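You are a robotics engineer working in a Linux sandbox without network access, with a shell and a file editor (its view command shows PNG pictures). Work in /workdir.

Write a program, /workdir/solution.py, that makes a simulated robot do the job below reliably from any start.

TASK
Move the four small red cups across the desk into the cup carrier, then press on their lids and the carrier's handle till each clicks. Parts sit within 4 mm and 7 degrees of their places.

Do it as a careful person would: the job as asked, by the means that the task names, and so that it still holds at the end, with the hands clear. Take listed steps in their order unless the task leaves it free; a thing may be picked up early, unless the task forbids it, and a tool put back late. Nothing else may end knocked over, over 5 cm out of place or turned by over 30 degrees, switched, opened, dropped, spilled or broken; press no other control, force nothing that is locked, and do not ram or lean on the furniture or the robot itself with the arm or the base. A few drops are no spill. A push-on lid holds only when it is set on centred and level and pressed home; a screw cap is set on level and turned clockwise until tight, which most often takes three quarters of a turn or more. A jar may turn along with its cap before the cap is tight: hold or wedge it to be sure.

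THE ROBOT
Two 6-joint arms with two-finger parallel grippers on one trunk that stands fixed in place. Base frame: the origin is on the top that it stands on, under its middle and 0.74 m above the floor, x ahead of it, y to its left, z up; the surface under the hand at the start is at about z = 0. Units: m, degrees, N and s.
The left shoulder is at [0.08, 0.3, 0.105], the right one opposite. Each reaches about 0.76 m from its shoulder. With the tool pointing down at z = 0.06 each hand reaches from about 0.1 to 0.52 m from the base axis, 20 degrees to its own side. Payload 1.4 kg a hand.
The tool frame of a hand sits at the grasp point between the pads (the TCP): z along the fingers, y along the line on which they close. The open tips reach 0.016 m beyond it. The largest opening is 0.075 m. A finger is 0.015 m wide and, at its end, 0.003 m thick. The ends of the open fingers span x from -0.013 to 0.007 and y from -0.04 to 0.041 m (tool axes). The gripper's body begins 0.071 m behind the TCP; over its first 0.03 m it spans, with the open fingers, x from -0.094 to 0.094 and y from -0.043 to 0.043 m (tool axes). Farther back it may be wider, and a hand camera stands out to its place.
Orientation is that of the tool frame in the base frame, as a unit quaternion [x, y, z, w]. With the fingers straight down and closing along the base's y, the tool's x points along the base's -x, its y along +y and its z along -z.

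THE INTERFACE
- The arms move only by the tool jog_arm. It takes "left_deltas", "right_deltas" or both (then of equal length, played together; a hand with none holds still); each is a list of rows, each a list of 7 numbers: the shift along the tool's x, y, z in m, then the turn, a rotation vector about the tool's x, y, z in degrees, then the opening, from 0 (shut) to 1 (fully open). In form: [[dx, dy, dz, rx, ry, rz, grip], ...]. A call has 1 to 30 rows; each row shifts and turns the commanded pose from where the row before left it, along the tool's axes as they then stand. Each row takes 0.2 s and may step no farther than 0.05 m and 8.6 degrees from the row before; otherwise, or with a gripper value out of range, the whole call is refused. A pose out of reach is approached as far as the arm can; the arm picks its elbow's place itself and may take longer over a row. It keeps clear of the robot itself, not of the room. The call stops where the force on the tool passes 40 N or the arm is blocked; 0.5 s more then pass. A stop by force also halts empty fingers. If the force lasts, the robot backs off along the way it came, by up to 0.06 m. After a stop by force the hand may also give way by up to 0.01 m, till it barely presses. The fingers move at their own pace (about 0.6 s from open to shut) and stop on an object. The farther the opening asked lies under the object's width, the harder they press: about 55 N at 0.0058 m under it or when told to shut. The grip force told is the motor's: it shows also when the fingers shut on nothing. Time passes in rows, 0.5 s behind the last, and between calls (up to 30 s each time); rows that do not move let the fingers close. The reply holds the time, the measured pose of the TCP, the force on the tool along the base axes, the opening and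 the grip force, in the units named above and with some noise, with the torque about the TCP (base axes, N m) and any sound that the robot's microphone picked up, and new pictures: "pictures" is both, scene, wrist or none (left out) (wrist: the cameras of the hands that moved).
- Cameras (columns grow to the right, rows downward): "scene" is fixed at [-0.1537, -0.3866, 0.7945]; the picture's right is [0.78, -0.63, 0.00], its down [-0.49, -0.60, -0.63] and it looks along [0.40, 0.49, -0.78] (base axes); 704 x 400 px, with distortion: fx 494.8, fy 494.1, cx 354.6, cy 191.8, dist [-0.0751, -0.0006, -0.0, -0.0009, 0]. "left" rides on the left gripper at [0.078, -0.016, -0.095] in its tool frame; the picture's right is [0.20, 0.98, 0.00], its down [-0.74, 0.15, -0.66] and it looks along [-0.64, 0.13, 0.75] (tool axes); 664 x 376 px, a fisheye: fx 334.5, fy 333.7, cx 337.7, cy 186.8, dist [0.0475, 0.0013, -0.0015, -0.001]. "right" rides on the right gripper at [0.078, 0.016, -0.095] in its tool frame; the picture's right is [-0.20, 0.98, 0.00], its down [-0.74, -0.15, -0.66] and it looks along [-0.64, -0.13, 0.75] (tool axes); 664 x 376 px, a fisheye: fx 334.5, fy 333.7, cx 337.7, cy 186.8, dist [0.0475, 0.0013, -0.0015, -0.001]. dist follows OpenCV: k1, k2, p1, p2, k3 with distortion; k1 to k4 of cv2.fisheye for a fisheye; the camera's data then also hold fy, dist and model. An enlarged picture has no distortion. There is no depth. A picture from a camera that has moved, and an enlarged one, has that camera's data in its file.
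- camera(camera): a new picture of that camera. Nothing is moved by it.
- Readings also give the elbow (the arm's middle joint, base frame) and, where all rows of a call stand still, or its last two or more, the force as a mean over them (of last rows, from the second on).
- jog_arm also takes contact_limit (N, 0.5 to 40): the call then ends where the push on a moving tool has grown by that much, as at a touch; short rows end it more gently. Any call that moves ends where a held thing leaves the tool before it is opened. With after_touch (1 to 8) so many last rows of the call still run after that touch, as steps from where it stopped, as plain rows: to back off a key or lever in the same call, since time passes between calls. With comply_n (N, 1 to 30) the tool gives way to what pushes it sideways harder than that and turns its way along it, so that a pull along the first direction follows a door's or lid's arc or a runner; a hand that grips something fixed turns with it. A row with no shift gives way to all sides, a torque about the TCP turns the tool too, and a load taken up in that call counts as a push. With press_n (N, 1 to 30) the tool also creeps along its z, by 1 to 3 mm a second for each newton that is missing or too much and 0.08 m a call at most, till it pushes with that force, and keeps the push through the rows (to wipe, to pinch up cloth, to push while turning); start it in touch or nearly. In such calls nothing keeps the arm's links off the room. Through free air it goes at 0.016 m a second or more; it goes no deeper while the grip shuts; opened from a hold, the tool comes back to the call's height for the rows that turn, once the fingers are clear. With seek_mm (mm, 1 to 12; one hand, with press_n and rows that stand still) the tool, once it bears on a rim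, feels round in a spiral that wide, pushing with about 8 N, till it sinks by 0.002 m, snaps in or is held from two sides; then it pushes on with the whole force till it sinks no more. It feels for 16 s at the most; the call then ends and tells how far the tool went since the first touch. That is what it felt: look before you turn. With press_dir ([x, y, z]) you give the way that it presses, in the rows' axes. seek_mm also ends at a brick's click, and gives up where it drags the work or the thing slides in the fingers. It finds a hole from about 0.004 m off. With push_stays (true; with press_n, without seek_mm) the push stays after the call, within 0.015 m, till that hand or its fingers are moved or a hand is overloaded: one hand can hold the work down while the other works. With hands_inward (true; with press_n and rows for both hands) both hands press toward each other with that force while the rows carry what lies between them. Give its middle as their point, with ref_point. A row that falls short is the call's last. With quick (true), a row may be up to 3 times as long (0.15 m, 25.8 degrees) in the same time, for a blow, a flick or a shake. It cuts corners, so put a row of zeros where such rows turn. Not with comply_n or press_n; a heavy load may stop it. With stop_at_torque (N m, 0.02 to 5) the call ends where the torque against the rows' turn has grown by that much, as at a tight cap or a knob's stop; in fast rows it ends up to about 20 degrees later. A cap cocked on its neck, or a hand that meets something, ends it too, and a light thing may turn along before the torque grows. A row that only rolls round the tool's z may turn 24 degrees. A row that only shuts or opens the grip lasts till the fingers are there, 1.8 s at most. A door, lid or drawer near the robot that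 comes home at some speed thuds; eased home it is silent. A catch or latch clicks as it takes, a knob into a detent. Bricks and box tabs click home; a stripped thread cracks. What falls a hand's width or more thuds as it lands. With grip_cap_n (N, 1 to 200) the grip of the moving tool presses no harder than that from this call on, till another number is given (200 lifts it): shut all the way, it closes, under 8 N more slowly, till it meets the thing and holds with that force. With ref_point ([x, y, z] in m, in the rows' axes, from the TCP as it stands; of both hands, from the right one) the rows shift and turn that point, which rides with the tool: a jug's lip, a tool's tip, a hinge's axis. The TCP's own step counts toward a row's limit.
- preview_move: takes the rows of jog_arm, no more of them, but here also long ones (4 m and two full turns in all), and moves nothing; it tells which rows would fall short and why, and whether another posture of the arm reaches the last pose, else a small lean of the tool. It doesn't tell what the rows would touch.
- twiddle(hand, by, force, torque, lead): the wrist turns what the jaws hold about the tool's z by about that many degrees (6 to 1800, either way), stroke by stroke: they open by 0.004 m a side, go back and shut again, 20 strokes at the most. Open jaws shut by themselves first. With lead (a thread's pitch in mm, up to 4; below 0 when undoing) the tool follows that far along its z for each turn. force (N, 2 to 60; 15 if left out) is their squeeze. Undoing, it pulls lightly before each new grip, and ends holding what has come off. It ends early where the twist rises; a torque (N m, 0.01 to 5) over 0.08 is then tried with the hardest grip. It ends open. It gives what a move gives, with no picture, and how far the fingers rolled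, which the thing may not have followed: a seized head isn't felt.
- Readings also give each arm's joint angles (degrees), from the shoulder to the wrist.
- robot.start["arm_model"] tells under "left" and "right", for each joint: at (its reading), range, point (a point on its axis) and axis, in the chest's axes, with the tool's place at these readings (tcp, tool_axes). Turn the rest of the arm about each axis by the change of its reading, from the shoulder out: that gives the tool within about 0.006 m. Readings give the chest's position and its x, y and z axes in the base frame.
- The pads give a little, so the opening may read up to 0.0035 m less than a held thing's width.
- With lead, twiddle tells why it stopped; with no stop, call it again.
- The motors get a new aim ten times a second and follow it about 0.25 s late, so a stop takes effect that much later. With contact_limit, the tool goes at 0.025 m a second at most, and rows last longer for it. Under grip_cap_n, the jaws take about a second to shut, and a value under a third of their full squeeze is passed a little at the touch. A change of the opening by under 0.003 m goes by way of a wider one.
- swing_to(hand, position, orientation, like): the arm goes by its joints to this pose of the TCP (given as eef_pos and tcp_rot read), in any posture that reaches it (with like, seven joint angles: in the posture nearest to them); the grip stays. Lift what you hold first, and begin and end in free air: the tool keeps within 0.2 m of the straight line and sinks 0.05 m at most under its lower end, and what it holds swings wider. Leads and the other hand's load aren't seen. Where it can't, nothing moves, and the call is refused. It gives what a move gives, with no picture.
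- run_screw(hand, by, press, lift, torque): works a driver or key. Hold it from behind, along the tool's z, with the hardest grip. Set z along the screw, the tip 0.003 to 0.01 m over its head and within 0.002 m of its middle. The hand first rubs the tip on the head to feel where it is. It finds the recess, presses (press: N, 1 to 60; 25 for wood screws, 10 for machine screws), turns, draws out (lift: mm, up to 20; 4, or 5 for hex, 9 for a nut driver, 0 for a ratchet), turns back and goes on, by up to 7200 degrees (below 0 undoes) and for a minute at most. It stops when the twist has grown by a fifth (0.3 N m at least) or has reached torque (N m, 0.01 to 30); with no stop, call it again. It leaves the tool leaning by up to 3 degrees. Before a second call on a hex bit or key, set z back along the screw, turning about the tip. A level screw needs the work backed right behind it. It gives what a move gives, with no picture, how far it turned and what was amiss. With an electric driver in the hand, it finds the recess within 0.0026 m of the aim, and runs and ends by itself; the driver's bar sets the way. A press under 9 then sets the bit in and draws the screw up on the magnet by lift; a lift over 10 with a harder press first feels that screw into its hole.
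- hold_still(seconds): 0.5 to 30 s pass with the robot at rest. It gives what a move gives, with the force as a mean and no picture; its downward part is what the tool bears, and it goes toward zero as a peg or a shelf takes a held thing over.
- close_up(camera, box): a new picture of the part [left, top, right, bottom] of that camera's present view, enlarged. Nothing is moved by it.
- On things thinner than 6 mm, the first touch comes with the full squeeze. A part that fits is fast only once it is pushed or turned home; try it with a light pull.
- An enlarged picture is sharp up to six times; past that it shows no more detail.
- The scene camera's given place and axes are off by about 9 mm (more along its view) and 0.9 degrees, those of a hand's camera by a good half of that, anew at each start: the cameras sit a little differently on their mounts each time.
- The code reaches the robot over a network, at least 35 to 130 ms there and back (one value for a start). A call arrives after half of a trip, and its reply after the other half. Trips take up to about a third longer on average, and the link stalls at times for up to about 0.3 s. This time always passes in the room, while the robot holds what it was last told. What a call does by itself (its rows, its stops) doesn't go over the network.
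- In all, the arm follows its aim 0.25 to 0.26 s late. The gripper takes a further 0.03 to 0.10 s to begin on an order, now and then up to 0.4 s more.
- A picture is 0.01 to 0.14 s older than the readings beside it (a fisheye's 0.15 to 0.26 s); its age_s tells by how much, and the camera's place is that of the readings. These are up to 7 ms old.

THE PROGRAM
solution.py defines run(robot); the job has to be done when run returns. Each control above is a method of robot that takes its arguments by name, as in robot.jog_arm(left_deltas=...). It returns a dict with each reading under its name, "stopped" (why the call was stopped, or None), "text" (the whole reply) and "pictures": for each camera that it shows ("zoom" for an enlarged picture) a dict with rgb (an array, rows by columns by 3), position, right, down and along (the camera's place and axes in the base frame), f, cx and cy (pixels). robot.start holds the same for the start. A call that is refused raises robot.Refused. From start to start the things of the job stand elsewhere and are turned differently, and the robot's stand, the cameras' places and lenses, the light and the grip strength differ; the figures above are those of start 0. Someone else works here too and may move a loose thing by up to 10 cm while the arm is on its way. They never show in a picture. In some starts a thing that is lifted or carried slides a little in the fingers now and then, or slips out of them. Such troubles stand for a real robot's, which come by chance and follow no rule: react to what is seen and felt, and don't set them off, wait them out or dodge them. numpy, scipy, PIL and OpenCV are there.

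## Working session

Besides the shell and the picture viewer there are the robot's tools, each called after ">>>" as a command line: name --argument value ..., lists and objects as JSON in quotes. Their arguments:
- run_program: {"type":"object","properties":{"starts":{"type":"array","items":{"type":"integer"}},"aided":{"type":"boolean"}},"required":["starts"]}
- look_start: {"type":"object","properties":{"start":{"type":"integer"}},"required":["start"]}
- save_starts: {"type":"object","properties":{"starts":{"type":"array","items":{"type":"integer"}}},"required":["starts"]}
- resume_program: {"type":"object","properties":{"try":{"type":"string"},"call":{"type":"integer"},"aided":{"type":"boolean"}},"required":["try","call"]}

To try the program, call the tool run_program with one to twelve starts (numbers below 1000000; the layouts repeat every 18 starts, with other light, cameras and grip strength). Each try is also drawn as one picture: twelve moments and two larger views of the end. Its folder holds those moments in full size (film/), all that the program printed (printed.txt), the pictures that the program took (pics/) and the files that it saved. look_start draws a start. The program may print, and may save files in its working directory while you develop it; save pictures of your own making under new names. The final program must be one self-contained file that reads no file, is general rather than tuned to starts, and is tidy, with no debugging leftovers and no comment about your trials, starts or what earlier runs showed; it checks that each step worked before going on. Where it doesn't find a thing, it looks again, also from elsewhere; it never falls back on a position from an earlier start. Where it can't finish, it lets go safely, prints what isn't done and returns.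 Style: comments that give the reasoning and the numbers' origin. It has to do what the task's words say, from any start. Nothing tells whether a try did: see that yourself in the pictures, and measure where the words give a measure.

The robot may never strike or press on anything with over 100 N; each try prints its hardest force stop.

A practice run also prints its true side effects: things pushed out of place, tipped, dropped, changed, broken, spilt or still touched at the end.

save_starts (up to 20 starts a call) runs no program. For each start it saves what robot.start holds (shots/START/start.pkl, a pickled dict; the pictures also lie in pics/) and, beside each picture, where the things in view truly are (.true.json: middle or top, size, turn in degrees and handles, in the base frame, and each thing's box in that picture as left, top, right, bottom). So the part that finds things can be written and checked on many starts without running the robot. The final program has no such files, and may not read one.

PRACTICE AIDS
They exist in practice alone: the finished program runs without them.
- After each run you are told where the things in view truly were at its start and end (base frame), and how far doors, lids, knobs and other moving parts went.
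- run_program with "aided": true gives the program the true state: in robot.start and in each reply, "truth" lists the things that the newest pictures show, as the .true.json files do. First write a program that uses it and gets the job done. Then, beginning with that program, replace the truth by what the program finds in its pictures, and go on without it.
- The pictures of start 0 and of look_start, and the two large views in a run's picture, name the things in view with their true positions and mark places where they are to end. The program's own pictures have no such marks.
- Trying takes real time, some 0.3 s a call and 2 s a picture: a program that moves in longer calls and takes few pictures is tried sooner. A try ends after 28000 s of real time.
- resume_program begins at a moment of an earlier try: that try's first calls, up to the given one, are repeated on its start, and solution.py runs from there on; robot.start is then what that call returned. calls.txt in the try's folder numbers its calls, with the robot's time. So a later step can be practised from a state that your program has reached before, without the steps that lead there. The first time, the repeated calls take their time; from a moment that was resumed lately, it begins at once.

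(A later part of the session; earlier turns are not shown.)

```bash
cd /workdir/dev; cat src/30_vision.py
```

```text
# -------------------------------------------------------------------------------------- vision

def camera_pose(picture):
    axes = np.array([picture['right'], picture['down'], picture['along']]).T
    return Pose(picture['position'], Rotation.from_matrix(axes).as_matrix())


class View:
    """A picture with its camera's pose, in which known shapes are searched for and measured."""

    def __init__(self, picture, pose):
        self.pose, self.lens, self.dist = pose, picture.get('model'), picture.get('dist')
        self.focal = np.array([picture['f'], picture.get('fy', picture['f'])])
        self.centre = np.array([picture['cx'], picture['cy']])
        self.rgb = cv2.GaussianBlur(picture['rgb'].astype(np.float32), (0, 0), 0.8)
        r, g, b = cv2.split(self.rgb)
        most, least = np.maximum(np.maximum(r, g), b), np.minimum(np.minimum(r, g), b)
        # The cues are ratios, so that exposure drops out, scaled to change by about 1 across a good edge.
        self.cues = np.dstack([-np.log(most + 10) / 0.7, np.maximum(r - g, 0) / (r + g + 20) / 0.4,
                               np.clip(np.minimum(2 * (g - b), r - g - 0.7 * b) / (r + 20) / 0.25, 0, 1),
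                               np.clip(1.6 - (most - least) / (most + 10) / 0.2, 0, 1), 0 * r])
        self.cues[[0, -1], :, HIDDEN] = self.cues[:, [0, -1], HIDDEN] = 1
        # The level from which a cue counts as that colour; black is half as bright as the brighter parts.
        self.least = {DARK: np.percentile(self.cues[::4, ::4, DARK], 25) + 1, RED: 0.8, ORANGE: 0.6, GREY: 0.6}

    def pixels(self, points):
        c = (points - self.pose.p) @ self.pose.R
        u = c[..., :2] / np.maximum(c[..., 2:], 1e-4)
        r2, k = (u * u).sum(-1, keepdims=True) + 1e-12, self.dist
        if self.lens == 'fisheye':
            angle = np.arctan(np.sqrt(r2))
            u = u * angle / np.sqrt(r2) * np.polyval([*k[::-1], 1], angle * angle)
        elif self.lens:
            u = u * np.polyval([k[4], k[1], k[0], 1], np.minimum(r2, 2))
        return u * self.focal + self.centre

    def cues_at(self, points):
        rows, columns = self.rgb.shape[:2]
        u = np.clip(self.pixels(points) + 0.5, 0, (columns - 1, rows - 1)).astype(int)
        return self.cues[u[..., 1], u[..., 0]]

    def hide(self, points, margin=4, hidden=1):
        """Marks as hidden, or as shown again, the hull of these points and margin pixels round it."""
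        points = points[(points - self.pose.p) @ self.pose.R[:, 2] > 0.01]
        if len(points) > 2:
            hull = cv2.convexHull(np.clip(self.pixels(points), -4000, 4000).astype(np.int32))
            mask = np.zeros(self.rgb.shape[:2], np.uint8)
            cv2.fillConvexPoly(mask, hull, 1)
            cv2.polylines(mask, [hull], True, 1, 2 * margin + 1)
            self.cues[mask > 0, HIDDEN] = hidden

    def outline(self, shape, pose):
        points, normals, cues = visible(shape, pose.inverse()(self.pose.p))
        return pose(points), normals @ pose.R.T, cues

    def contrast(self, points, normals, cues, reach):
        """How well (0..1) the picture changes as it should across each point, and whether it shows."""
        inner, outer = self.cues_at(points - reach * normals), self.cues_at(points + reach * normals)
        drop = inner - outer
        drop[..., GREY] = inner[..., GREY] * np.minimum(4 * np.abs(drop[..., DARK]) + drop[..., GREY], 1)
        value = np.clip(drop[..., np.arange(len(cues)), cues], 0, 1)
        return value, inner[..., HIDDEN] + outer[..., HIDDEN] == 0

    def match(self, shape, pose, shifts, reach):
        """A score (0..1) for each shift of the shape; what is hidden counts as a poor match."""
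        outline = self.outline(shape, pose)
        points, normals, cues = (column[::max(1, len(column) // 50)] for column in outline)
        value, shown = self.contrast(points + shifts[:, None], normals, cues, reach)
        return np.where(shown, value, 0.25).mean(1)

    def edges(self, points, normals, cues, width):
        """For each point: pixels to the best edge within width, pixels per metre, found, shown."""
        at = self.pixels(points)
        along = unit(self.pixels(points + 1e-4 * np.cross(normals, points - self.pose.p)) - at)
        across = along[:, ::-1] * (1, -1)
        scale = ((self.pixels(points + 1e-5 * normals) - at) * across).sum(1) / 1e-5
        across, scale = across * np.sign(scale)[:, None], np.maximum(np.abs(scale), 1)
        offsets = np.arange(-width - 1, width + 1.01, 0.5)
        path = (at[:, None] + offsets[:, None] * across[:, None]).astype(np.float32)
        profile = sum(cv2.remap(self.rgb, path + side * along[:, None].astype(np.float32), None,
                                cv2.INTER_LINEAR, borderMode=cv2.BORDER_REPLICATE) for side in (-1, 0, 1)) / 3
        slope = length(profile[:, 2:] - profile[:, :-2])
        before, here, after = slope[:, :-2], slope[:, 1:-1], slope[:, 2:]
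        offsets, step = offsets[2:-2], normals / scale[:, None]
        value, shown = self.contrast(points + offsets[:, None, None] * step, step, cues, 1.8)
        peaks = here * (here >= before) * (here > after) * (here > 2) * ((value > 0.12) & shown).T
        best = np.arange(len(at)), np.argmax(peaks * np.exp(-0.5 * (offsets / width) ** 2), 1)
        # A parabola through the three samples round the peak places the edge between pixels.
        fraction = 0.25 * (before - after)[best] / np.minimum((before - 2 * here + after)[best], -1e-9)
        found = peaks[best] > 0
        return np.where(found, offsets[best[1]] + fraction, 0), scale, found, shown[len(offsets) // 2]

    def fit(self, shape, guess, spread, search=0.0, axes=np.eye(3)):
        """The shape's pose near a guess whose error has the spreads (along the axes, and about them).

        The result also tells the share of the visible outline that lies on edges (support), the share
        of the outline that is visible (seen) and the spreads that are left.
        """
        spread, pose = np.asarray(spread, float), guess
        if search:
            sight = unit(guess.p + shape.height / 2 * Z - self.pose.p)
            side = unit(np.cross(sight, X + Y + Z))
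            steps = np.linspace(-search, search, 19)
            shifts = grid(steps, steps, steps[1::4]) @ np.array([side, np.cross(sight, side), sight])
            score = self.match(shape, guess, shifts, max(search / 9, 0.001))
            pose = guess.moved(shifts[np.argmax(score - 0.01 * length(shifts @ axes / spread[:3]) ** 2)])
        for width in (7, 5, 3, 2, 2):
            points, normals, cues = self.outline(shape, pose)
            offset, scale, found, shown = self.edges(points, normals, cues, width)
            slopes = scale[:, None] * np.c_[normals @ axes, np.cross(points - pose.p, normals) @ axes] * spread
            drift = np.r_[(pose.p - guess.p) @ axes, turn_vector(pose.R @ guess.R.T) @ axes] / spread
            change = np.zeros(6)
            for softness in (0.6, 0.4, 0.25, 0.25):
                weight = found / (1 + ((offset - slopes @ change) / (softness * width)) ** 2) ** 2
                normal = slopes.T @ (slopes * weight[:, None]) + np.eye(6)
                change = np.linalg.solve(normal, slopes.T @ (weight * offset) - drift)
            pose = pose.moved(*(change * spread).reshape(2, 3) @ axes.T)
        pose.support = (found & shown & (np.abs(offset - slopes @ change) < 1)).sum() / max(shown.sum(), 1)
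        pose.merit = weight.sum() / max(shown.sum(), 1)
        pose.seen, pose.spread = shown.mean(), spread * np.sqrt(np.diag(np.linalg.inv(normal)))
        return pose

    def coloured(self, shape, pose):
        """Whether the shape's own colour lies just within its outline."""
        points, normals, cues = self.outline(shape, pose)
        inner = self.cues_at((points - 0.003 * normals)[cues == shape.cue])
        levels = inner[inner[:, HIDDEN] == 0, shape.cue]
        return len(levels) > 5 and np.percentile(levels, 75) > self.least[shape.cue]

    def find(self, shape, area, z, yaws=(0,), strict=1.0):
        """All things of this shape that stand in the area (x, x, y, y) at about height z, best first."""
        shifts = grid(*[np.arange(-0.03, 0.031, 0.004)] * 2, (0,))
        hits = []
        for tile in grid(*(np.arange(low + 0.03, high + 0.03, 0.064) for low, high in (area[:2], area[2:])), (z,)):
            cues = self.cues_at(tile + shifts + 0.6 * shape.height * Z)
            if not (cues[cues[:, HIDDEN] == 0, shape.cue] > self.least[shape.cue]).any():
                continue
            for yaw in yaws:
                pose = Pose(tile, turn(yaw * Z))
                score = self.match(shape, pose, shifts, 0.004)
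                hits.append((score.max(), pose.moved(shifts[np.argmax(score)])))
        tried, things = [], []
        for score, pose in sorted(hits, key=lambda hit: -hit[0])[:24]:
            if score < 0.42 or any(length((pose.p - p)[:2]) < 0.02 for p in tried):
                continue
            tried.append(pose.p)
            pose = self.fit(shape, pose, (0.01, 0.01, 0.008, shape.lean, shape.lean, 0.1), 0.008)
            # What is so far off that it cannot be placed to 6 mm cannot be told from other things either.
            if (pose.support > strict * shape.support and pose.seen > 0.45 and pose.spread[:2].max() < 0.006
                    and self.coloured(shape, pose)
                    and all(length((pose.p - other.p)[:2]) > 1.5 * shape.radius for other in things)):
                things.append(pose)
        return things
```

```bash
cd /workdir/dev; cat src/40_arm.py
```

```text
# ----------------------------------------------------------------------------------------- arm

class Arm:
    """One arm with its hand and camera. Its poses are the readings, corrected by what the camera saw."""
    joints = [0, 1, 3, 4, 5, 6]                # the third joint of the readings does not move
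    opening, shut = 0.075, 0.002               # the widest gap, and one that no part leaves
    reversal = np.array([0.5, 1.5, 1.0, 0.6, 0.4, 0.2])      # how much a joint's turning back is shunned
    # Half the gears' play, measured against the camera. Gravity takes it up in the joints that it loads.
    backlash = np.array([0.15, 0.03, 0.02, 0.03, 0.1, 0.06]) * DEG

    def __init__(self, robot, side):
        self.robot, self.side = robot, side
        model, chest = robot.start['arm_model'][side], np.array(robot.start['chest position'])
        self.zero, self.limits = (np.radians(np.array(model[key])[self.joints]) for key in ('at', 'range'))
        self.pivots = np.array(model['point'])[self.joints] + chest
        self.axes = unit(np.array(model['axis'])[self.joints])
        self.tool = Pose(model['tcp'] + chest, Rotation.from_matrix(np.array(model['tool_axes']).T).as_matrix())
        self.base = self.pivots[0] * (1, 1, 0)
        self.lead = np.zeros(6)                # command less reading, for each joint
        self.friction = np.ones(6)             # as a multiple of the usual; learnt from the moves
        self.bend = np.zeros(6)                # truth less reading, for each joint
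        self.offset = np.zeros(3)              # truth less reading, for the arm's foot
        self.play = np.zeros(6)                # link less motor, for each joint
        self.went = np.zeros(6)                # by how much each joint turned in the last call
        self.grip, self.load, self.held, self.clicks = 1.0, None, None, 0
        self.awake = False                     # whether it has looked round and is calibrated
        self.read(robot.start)
        self.mount = self.given_mount = self.reading.inverse() @ camera_pose(robot.start['pictures'][side])

    # Kinematics.

    def chain(self, angles):
        """The tool's pose at these joint angles, and its Jacobian."""
        frame, axes, pivots = Pose(), [], []
        for axis, pivot, angle in zip(self.axes, self.pivots, angles - self.zero):
            axes.append(frame.R @ axis)
            pivots.append(frame(pivot))
            rotation = turn(axis * angle)
            frame = frame @ Pose(pivot - rotation @ pivot, rotation)
        tool = frame @ self.tool
        return tool, np.vstack([np.cross(axes, tool.p - pivots).T, np.transpose(axes)])

    def solve(self, pose, angles=None, margin=2.5 * DEG):
        """Joint angles that bring the tool to this pose, or None if it is out of reach."""
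        angles = self.zero if angles is None else angles
        for _ in range(25):
            tool, jacobian = self.chain(angles)
            tool = self.corrected(tool, jacobian)
            error = pose.less(tool)
            if length(error) < 3e-5:
                within = (angles > self.limits[:, 0] + margin) & (angles < self.limits[:, 1] - margin)
                return angles if within.all() and 40 * DEG < angles[2] < 150 * DEG else None
            step = np.linalg.solve(jacobian.T @ jacobian + 1e-5 * np.eye(6), jacobian.T @ error)
            angles = angles + step / max(1, np.abs(step).max() / 0.4)
        return None

    def corrected(self, tool, jacobian, way=1):
        shift, rotation = (jacobian @ self.bend).reshape(2, 3)
        return tool.moved(way * (shift + self.offset), way * rotation)

    def bearing(self, point):
        return heading(point - self.base)

    def reachable(self, pose, angles=None):
        """The pose, leaning outward (about the load's foot) as far as the wrist's limit asks, and its angles."""
        axis, pivot = turn(self.bearing(pose.p) * Z) @ -Y, pose(self.held.p) if self.load else pose.p
        for lean in np.arange(0, 45, 1.5) * DEG:
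            leaning = Pose(pivot, turn(lean * axis)) @ pose.moved(-pivot)
            solution = self.solve(leaning, angles)
            if solution is not None:
                return leaning, solution
        raise Setback(f'the {self.side} hand cannot reach {pose.p.round(3)}')

    def between(self, a, b, share):
        """A pose on the straight line; the hand turns with the arm, so that the wrist stays in range."""
        p = a.p + share * (b.p - a.p)
        first, last = (turn(-self.bearing(end.p) * Z) @ end.R for end in (a, b))
        return Pose(p, turn(self.bearing(p) * Z) @ turn(share * turn_vector(last @ first.T)) @ first)

    # Readings and pictures.

    def read(self, reply):
        def value(name):
            return np.array(reply[f'{self.side}_{name}'], float)
        self.reading = Pose(value('eef_pos'), Rotation.from_quat(value('tcp_rot')).as_matrix())
        self.angles = np.radians(value('joint angles')[self.joints])
        self.gap, self.force = float(value('finger_gap')), value('contact_force')
        self.jacobian = self.chain(self.angles)[1]
        self.clicks += any(sound in str(reply.get('heard')) for sound in ('click', 'snap'))
        return reply

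    @property
    def pose(self):
        return self.corrected(self.reading.moved(*(self.jacobian @ self.play).reshape(2, 3)), self.jacobian)

    def snapshot(self):
        picture = self.robot.camera(camera=self.side)['pictures'][self.side]
        self.reading = camera_pose(picture) @ self.given_mount.inverse()
        return picture, self.reading.moved(*(self.jacobian @ self.play).reshape(2, 3)), self.jacobian, self.gap

    def view(self, snapshot=None, loaded=True):
        """What the hand's camera sees, with the hand itself and its load masked."""
        picture, reading, jacobian, gap = snapshot or self.snapshot()
        tool = self.corrected(reading, jacobian)
        view = View(picture, tool @ self.mount)
        for side in (-1, 1):
            corners = np.array(Fingers(gap).corners(side))
            for section in range(corners.shape[1] - 1):
                view.hide(tool(corners[:, section:section + 2].reshape(-1, 3)))
        view.hide(tool(grid((-0.094, -0.04, 0.007), np.linspace(-0.07, 0.07, 5), (-0.08, -0.069))))
        if self.load and loaded:
            view.hide(view.outline(Squeezed(self.load, gap), tool @ self.held)[0])
        elif self.load is HANDLE:
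            # Its loop stands out in front of the fingers, and tells best how far it has slid.
            view.hide(tool(grid((0.012, 0.04), (0, 0.0035), (-0.05, -0.01))), 12, hidden=0)
        return view

    def calibrate(self, snapshots):
        """Finds how the camera really sits, from the open fingers in pictures with different backgrounds."""
        picture = dict(snapshots[0][0], rgb=np.max([snapshot[0]['rgb'] for snapshot in snapshots], 0))
        fingers = View(picture, self.mount).fit(Fingers(snapshots[0][3]), Pose(), [0.005] * 3 + [0.006] * 3, 0.013)
        if fingers.support < 0.6:
            raise Setback(f'the {self.side} camera does not show its fingers')
        self.mount = fingers.inverse() @ self.mount

    def anchor(self, sightings, guess, known):
        """Finds the joints' errors from sightings of one thing that lies level on the mat; returns its pose.

        A sighting is a snapshot and the thing's pose in the camera's frame. The guess may be known to be right.
        """
        def level(x):
            return Pose((*(guess.p[:2] + x[9:11]), MAT), turn((heading(guess.R[:, 0]) + x[11]) * Z))

        def misfit(x):
            self.bend, self.offset = x[:6], x[6:9]
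            misses = [(self.corrected(*snapshot[1:3]) @ self.mount @ pose).less(level(x)) for snapshot, pose in sightings]
            # The wrist's joints are off the most. In the arm's first pose the fingertips are off the least.
            tips = self.corrected(*self.chain(self.zero)).p - self.tool.p
            return np.r_[np.ravel(misses / np.repeat((0.002, 0.5 * DEG), 3)), tips / 0.005,
                         self.bend / np.repeat((0.7 * DEG, 2.5 * DEG), 3), known * x[9:] / (0.002, 0.002, 0.5 * DEG)]

        best = least_squares(misfit, np.zeros(12), x_scale=0.01, loss='soft_l1', f_scale=2).x
        self.bend, self.offset = best[:6], best[6:9]
        return level(best)

    # Moves.

    def slack(self, point):
        """How far friction lets each joint trail its command; the shoulder's grows with the reach."""
        shoulder = max(2.5 * length((point - self.base)[:2]), 0.35)
        return np.array([0.25, shoulder, 0.75, 0.55, 0.45, 0.5]) * DEG * self.friction

    def jog(self, rows, **options):
        """Plays rows of shift and turn, which nothing should stop, and checks that the load is still there."""
        before, rows = self.reading, [[*map(float, row), self.grip] for row in rows]
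        for first in range(0, len(rows), 30):
            reply = self.read(self.robot.jog_arm(**{f'{self.side}_deltas': rows[first:first + 30]}, **options))
            if self.load and self.gap < self.shut:
                name, self.load, self.lead = self.load.name, None, np.zeros(6)
                raise Setback(f'the {name} slipped out of the fingers')
            if reply['stopped'] or 'out of reach' in reply['text']:
                self.lead = np.zeros(6)
                raise Setback(f'the {self.side} hand did not get where it was sent')
        self.went = np.linalg.solve(self.jacobian, self.reading.less(before))
        self.lead = self.lead - self.went
        self.play = np.clip(self.play - self.went, -self.backlash, self.backlash)

    def can_follow(self, poses):
        """Asks the robot whether it would go through these poses; it keeps well clear of its own body."""
        aims = [self.reading] + [self.corrected(pose, self.jacobian, -1) for pose in poses]
        steps = [a.inverse() @ b for a, b in zip(aims, aims[1:])]
        rows = [[*map(float, np.r_[step.p, turn_vector(step.R) / DEG]), self.grip] for step in steps]
        return 'fall short' not in self.robot.preview_move(**{f'{self.side}_deltas': rows})['text']

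    def wait(self, rows, **options):
        self.jog([np.zeros(6)] * rows, **options)

    def move(self, *corners, step=0.03, touch=False):
        """Goes through these poses in straight lines, slowing at each.

        With touch the last pose may lie beyond a stop: the soft joints turn the rest of the way into
        a push of about 0.7 N a millimetre, which lasts till the next move.
        """
        start, play, rows = self.pose, self.play, []
        command = self.reading.moved(*(self.jacobian @ self.lead).reshape(2, 3))
        lead = np.clip(self.lead, -self.slack(start.p), self.slack(start.p))
        # The model's angles differ a little from the read ones, so the path is taken from the model alone.
        solution = self.solve(start, self.angles, -5 * DEG)
        angles = moved_to = self.angles if solution is None else solution
        for corner in corners:
            corner = self.reachable(corner, angles)[0]
            size = max(length(corner.p - start.p) / step, length(corner.less(start)[3:]) / (5 * DEG))
            count = int(np.ceil(1.3 * size + 0.5 * (size > 0.3) + 1e-6))
            for share in np.arange(1, count + 1) / count:
                share -= 0.5 * np.sin(2 * np.pi * share) / (2 * np.pi)
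                pose, angles = self.reachable(self.between(start, corner, share), angles)
                # Each joint's command runs ahead by its slack, in the direction in which it goes.
                moving, way = np.abs(angles - moved_to) > 0.1 * DEG, np.sign(angles - moved_to)
                lead = np.where(moving, way * self.slack(pose.p), lead)
                play = np.where(moving, -way * self.backlash, play)
                moved_to = np.where(moving, angles, moved_to)
                jacobian = self.chain(angles)[1]
                aim = self.corrected(pose, jacobian, -1).moved(*(jacobian @ (lead - play)).reshape(2, 3))
                # A row may step 0.05 m and 8.6 degrees at the most.
                parts = int(max(length(aim.p - command.p) / 0.048, length(aim.less(command)[3:]) / (8.3 * DEG))) + 1
                for left in range(parts, 0, -1):
                    change = command.inverse() @ aim
                    shift, rotation = change.p / left, turn_vector(change.R) / left
                    rows.append(np.r_[shift, rotation / DEG])
                    command = command @ Pose(shift, turn(rotation))
            start = corner
        self.jog(rows + [np.zeros(6)])
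        self.play = play if len(corners) > 1 else self.play
        self.lead = lead + touch * np.linalg.solve(self.jacobian, start.less(self.pose))

    def nudge(self, error, jacobian):
        """One small step against an error that is scaled, like the Jacobian, by what is tolerated.

        A joint that turns back must first cross its dead band, which is known only roughly. So the step
        uses as few joints as will do, prefers those that go on as they went, and falls a little short.
        """
        options = []
        for used in grid(*[(False, True)] * 6)[1:]:
            part, step = jacobian[:, used] * DEG, np.zeros(6)
            step[used] = np.linalg.solve(part.T @ part + 0.3 * np.eye(used.sum()), part.T @ error) * DEG
            cost = length(error - jacobian @ step) ** 2 + 0.15 * used.sum() + self.reversal @ (step * self.lead < 0)
            options.append((cost, step))
        step = min(options, key=lambda option: option[0])[1]
        way, slack, was = np.sign(step), self.slack(self.reading.p), self.lead
        back = way * was < 0
        ahead = np.where(back, slack - 0.12 * DEG, np.maximum(slack, way * was + 0.06 * DEG * (way * was > slack)))
        self.lead = np.where(way != 0, step + self.play + way * (ahead + self.backlash), was)
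        row = (self.jacobian @ (self.lead - was)).reshape(2, 3) @ self.reading.R / 2
        self.jog([np.r_[row[0], row[1] / DEG]] * 2 + [np.zeros(6)] * 2)
        # A joint that has moved stands at the edge of its band, which tells how wide that is.
        went = way * self.went > 0.07 * DEG
        self.friction *= np.where(went, np.clip(way * self.lead / slack, 0.5, 1.8) ** 0.2, 1)
        self.friction = np.clip(self.friction, 0.4, 1.5)
        self.lead = np.where(went, way * self.slack(self.reading.p), self.lead)

    def settle(self, pose, within, point=np.zeros(3)):
        """Goes to a pose nearby and makes up for what friction leaves at a point of the tool frame."""
        pose = self.reachable(pose, self.angles)[0]
        if length(pose(point) - self.pose(point)) > 0.006 or length(pose.less(self.pose)[3:]) > 2.5 * DEG:
            self.move(pose, step=0.01)
        # Height and turns matter less than the place over the desk.
        tolerance = np.array([within, within, 0.003, 1.4 * DEG, 1.4 * DEG, 2 * DEG])
        for _ in range(4):
            now, jacobian = self.pose, self.jacobian.copy()
            error = np.r_[pose(point) - now(point), pose.less(now)[3:]] / tolerance
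            # In free air the friction reads as 6 N at the most; more is a touch, against which no step helps.
            if length(error) < 1.4 or self.force[2] > 8:
                break
            jacobian[:3] += np.cross(jacobian[3:].T, now.R @ point).T
            self.nudge(error, jacobian / tolerance[:, None])

    def fingers(self, gap, **options):
        self.grip = float(np.clip(gap / self.opening, 0, 1))
        self.wait(3, **options)

    def cloud(self, gap, loaded=True):
        """Points on the hand, its camera and its load, in the tool frame, for keeping clear of things."""
        fingers = np.array([Fingers(gap).corners(side) for side in (-1, 1)])
        points = [fingers.reshape(-1, 3), (fingers[:, :2] + fingers[:, 2:]).reshape(-1, 3) / 2,
                  grid(np.linspace(-0.094, 0.006, 6), np.linspace(-0.045, 0.045, 5), (-0.06,)),
                  self.mount.p + grid((-0.04, -0.01, 0.018), (-0.012, 0.012), (-0.005, 0.011))]
        # The wrist is a round body whose axis runs 0.044 m behind the fingers.
        points.append(hoops((0.035, -0.08), (0.035, -0.13), (0.035, -0.18)) - 0.044 * X)
        return np.vstack(points + [self.held(self.load.hull)] if self.load and loaded else points)
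```

```bash
cd /workdir/dev; cat src/50_desk.py
```

```text
# ---------------------------------------------------------------------------------------- desk

class Desk:
    """What is known of the things on the desk, and the ways and grasps that keep clear of them."""
    area = (-0.02, 0.62, -0.30, 0.58)          # what the arms can reach of it: x, x, y, y
    robot = [(0, 0, 0.055, 1.0), (0.06, 0.3, 0.05, 0.2), (0.06, -0.3, 0.05, 0.2)]    # mast and arms' feet

    def __init__(self):
        self.carrier, self.at, self.home = Carrier(), None, None
        self.loose = {CUP: [], LID: [], HANDLE: []}
        self.tried = []                        # tool poses of the grasps so far; one that failed is shunned
        self.vacant = []                       # places where a close look did not show the expected thing

    def fixtures(self, points):
        """Distance to the leaflet and to the next kit, which stand fixed about the carrier's first place.

        The leaflet is a sloping board 0.42 m wide whose foot is 0.21 m behind the carrier; the next
        kit's parts, up to 0.055 m high, begin 0.31 m to its right.
        """
        x, y, z = np.moveaxis(points - self.home * (1, 1, 0), -1, 0)
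        leaflet = np.maximum((0.21 + 0.5 * z - x) * 0.89, np.abs(y - 0.015) - 0.22)
        return np.minimum(leaflet, np.max([y + 0.31, -0.06 - x, z - 0.055], 0))

    def may_hold(self, shape, point, eye):
        """Whether a loose thing can stand there, and be seen: not in the carrier, on the robot or in the leaflet."""
        # A seated part looks much like a loose one that lies farther off behind it.
        middle = point + shape.height / 2 * Z
        if self.carrier.solid(self.at.inverse()(middle + np.arange(0, 0.3, 0.004)[:, None] * unit(eye - middle))).any():
            return False
        within = self.at.inverse()(point)
        if np.abs(within[:2]).max() < self.carrier.radius + 0.012:
            return within[2] > 0.008
        return (all(length(point[:2] - post[:2]) > post[2] + 0.015 for post in self.robot)
                and self.fixtures(point * (1, 1, 0)) > 0)

    def note(self, view, shape, area=None, z=MAT, trusted=True):
        """Enters the things of this shape that the view shows at about that height, and returns them."""
        yaws = np.arange(0, 180, 20) * DEG if shape is HANDLE else (0,)
        # In a small area that is searched from close by, a poorer match is no chance match.
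        found = view.find(shape, area or self.area, z, yaws, 0.8 if area else 1)
        found = [pose for pose in found if self.may_hold(shape, pose.p, view.pose.p)]
        for pose in found:
            same = [old for old in self.loose[shape] if length((old.p - pose.p)[:2]) < 0.045]
            if trusted or not same:
                self.loose[shape] = [old for old in self.loose[shape] if old not in same] + [pose]
        return found

    def note_all(self, view, trusted=True):
        for shape in self.loose:
            if self.carrier.empty(shape):
                self.note(view, shape, trusted=trusted)

    def lacks(self, shape):
        """Whether fewer loose things are known than are needed; one at a place found vacant does not count."""
        known = sum(all(length((pose.p - place)[:2]) > 0.02 for place in self.vacant) for pose in self.loose[shape])
        return known < len(self.carrier.empty(shape))

    def forget(self, shape, point):
        self.loose[shape] = [old for old in self.loose[shape] if length((old.p - point)[:2]) > 0.045]

    def posts(self, without=None):
        """Everything in the way as upright cylinders (x, y, radius, top), but for what stands at a point."""
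        things = [(shape, pose) for shape, poses in self.loose.items() for pose in poses]
        posts = list(self.robot)
        if self.at:
            things += [(shape, self.at @ Pose(place)) for shape, place in self.carrier.parts]
            posts += [(*p[:2], 0.04, MAT + self.carrier.height) for p in self.at(grid(*[(-0.047, 0, 0.047)] * 2, (0,)))]
        for shape, pose in things:
            if without is not None and length((pose.p - without)[:2]) < 0.03:
                continue
            if shape is HANDLE:
                posts += [(*p[:2], 0.008, pose.p[2] + shape.height) for p in pose(grid(np.linspace(-0.03, 0.03, 7), (0,), (0,)))]
            else:
                posts.append((*pose.p[:2], shape.radius, pose.p[2] + shape.height))
        return np.array(posts)

    def clearance(self, points, without=None):
        posts = self.posts(without)
        beside = length(points[:, None, :2] - posts[:, :2]) - posts[:, 2]
        above = points[:, 2:] - posts[:, 3]
        gaps = np.where((beside > 0) & (above > 0), np.hypot(beside, above), np.maximum(beside, above))
        return min(gaps.min(), self.fixtures(points).min()) if self.at else gaps.min()

    def route(self, arm, goal):
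        """Corners of a way up, across and down to the goal: the shortest that clears everything by 0.02 m."""
        start, cloud, options = arm.pose, arm.cloud(arm.gap), []
        middle = arm.between(start, goal, 0.5)
        outward = turn(arm.bearing(middle.p) * Z) @ X
        lowest = max(start.p[2], goal.p[2])
        for top in np.arange(lowest, max(lowest, 0.23) + 0.005, 0.02):
            for bow in (0, -0.05, -0.1, 0.05, 0.1):
                corners = [start, middle.moved(bow * outward), goal] if bow else [start, goal]
                try:
                    corners = [arm.reachable(pose.moved((top - pose.p[2]) * Z), arm.angles)[0] for pose in corners]
                    legs = list(zip(corners, corners[1:]))
                    poses = [arm.reachable(arm.between(a, b, share), arm.angles)[0]
                             for a, b in legs for share in np.linspace(0, 1, 13)]
                except Setback:
                    continue
                clear = min(self.clearance(pose(cloud)) for pose in poses)
                cost = sum(length(b.p - a.p) for a, b in legs) + 2 * top + 30 * max(0.02 - clear, 0)
                options.append((cost, corners))
                if clear >= 0.02:
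                    break
            if options and clear >= 0.02:
                break
        if not options:
            raise Setback(f'the {arm.side} hand has no way to {goal.p.round(3)}')
        corners = min(options, key=lambda option: option[0])[1]
        # A rise or a descent of a few millimetres is made on the way across.
        return corners[int(corners[0].p[2] - start.p[2] < 0.004):-1] + [corners[-1]] * int(
            corners[-1].p[2] - goal.p[2] > 0.004) + [goal]

    def grasps(self, arm, thing, seat):
        """The ways in which this arm can hold the thing and bring it to its seat, best first.

        Each is a cost, about 1 for each millimetre of room that is lacking, and the tool's pose in the
        thing's frame.
        """
        shape, bearing = seat.shape, arm.bearing(thing.p)
        cloud, options, frame = arm.cloud(arm.opening, loaded=False), [], gripping_frame(shape, thing)
        yaws = (0, np.pi) if shape is HANDLE else bearing + np.arange(-90, 91, 15) * DEG
        # Leaning adds reach; low over the desk, more than 30 degrees would bring the camera down on things.
        for pitch, yaw in grid(range(5, 41 if shape is HANDLE else 31, 5), yaws):
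            hold = pinch(shape, yaw, pitch * DEG)
            tool = frame @ hold
            clear = min(self.clearance(tool(cloud) + rise * Z, thing.p) for rise in (0, 0.03))
            aside = np.arccos(np.cos(heading(-tool.R[:, 0]) - bearing)) / DEG
            # On a lid that lies aslant the closing line should be level, or a finger lands on the mat.
            slant = abs(tool.R[2, 1]) / DEG
            cost = abs(pitch - 14) / 5 + aside / 30 + slant / 2 + 1000 * max(0.015 - clear, 0)
            cost += 3 * sum(length(tool.less(old) / np.repeat((0.02, 12 * DEG), 3)) < 1 for old in self.tried)
            options.append((cost, hold, pitch * DEG))
        # The robot stops an arm that passes within 0.11 m of the mast, or reaches that near the other's foot.
        room = min(length(np.linspace(arm.base, thing.p, 20)[:, :2]).min() - 0.115,
                   length((thing.p - arm.base * (1, -1, 1))[:2]) - 0.18)
        for cost, hold, pitch in sorted(options, key=lambda option: option[0]):
            poses = leeway(frame @ hold)
            if shape is not HANDLE:
                place = self.at(seat.place) + (shape.entry + 0.015) * Z
                poses.append(Pose(place) @ pinch(shape, arm.bearing(place), pitch - 2 * DEG))
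            if all(arm.solve(pose) is not None for pose in poses):
                yield cost + 300 * max(-room, 0), hold


def around(point, reach):
    return point[0] - reach, point[0] + reach, point[1] - reach, point[1] + reach


def leeway(tool):
    """The poses that a grasp may take: it begins higher up, its aim sinks, and closer looks shift it."""
    return [tool.moved(shift) for shift in (0.03 * Z, *grid((-0.004, 0.004), (-0.004, 0.004), (-0.009,)))]


def gripping_frame(shape, thing):
    """A thing's pose; for a round one without its spin, which the camera cannot see."""
    return thing if shape is HANDLE else Pose(thing.p, turn(swing(Z, thing.R[:, 2])))


def pinch(shape, yaw, pitch):
    """The tool's pose in the frame of a thing that it holds."""
    if shape is CUP:
        # The rim is the widest part; it lies 23 mm above the fingertips, which leaves it room to slide.
        point, height = np.array([-0.006, 0, -0.007]), CUP.height
    elif shape is LID:
        # The skirt is only 6 mm high, so the tips go down to the desk; they touch 3 mm before they seem to.
        point, height = np.array([0, 0, 0.013]), 0.003 + 0.003 * np.cos(pitch) + 0.0055 * np.sin(pitch)
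    else:
        # The pads lie across both bars of the loop, so that it cannot swing.
        point, height = np.array([-0.004, 0, 0]), 0.083
    axes = pointing(yaw, pitch)
    return Pose(height * Z - axes @ point, axes)
```

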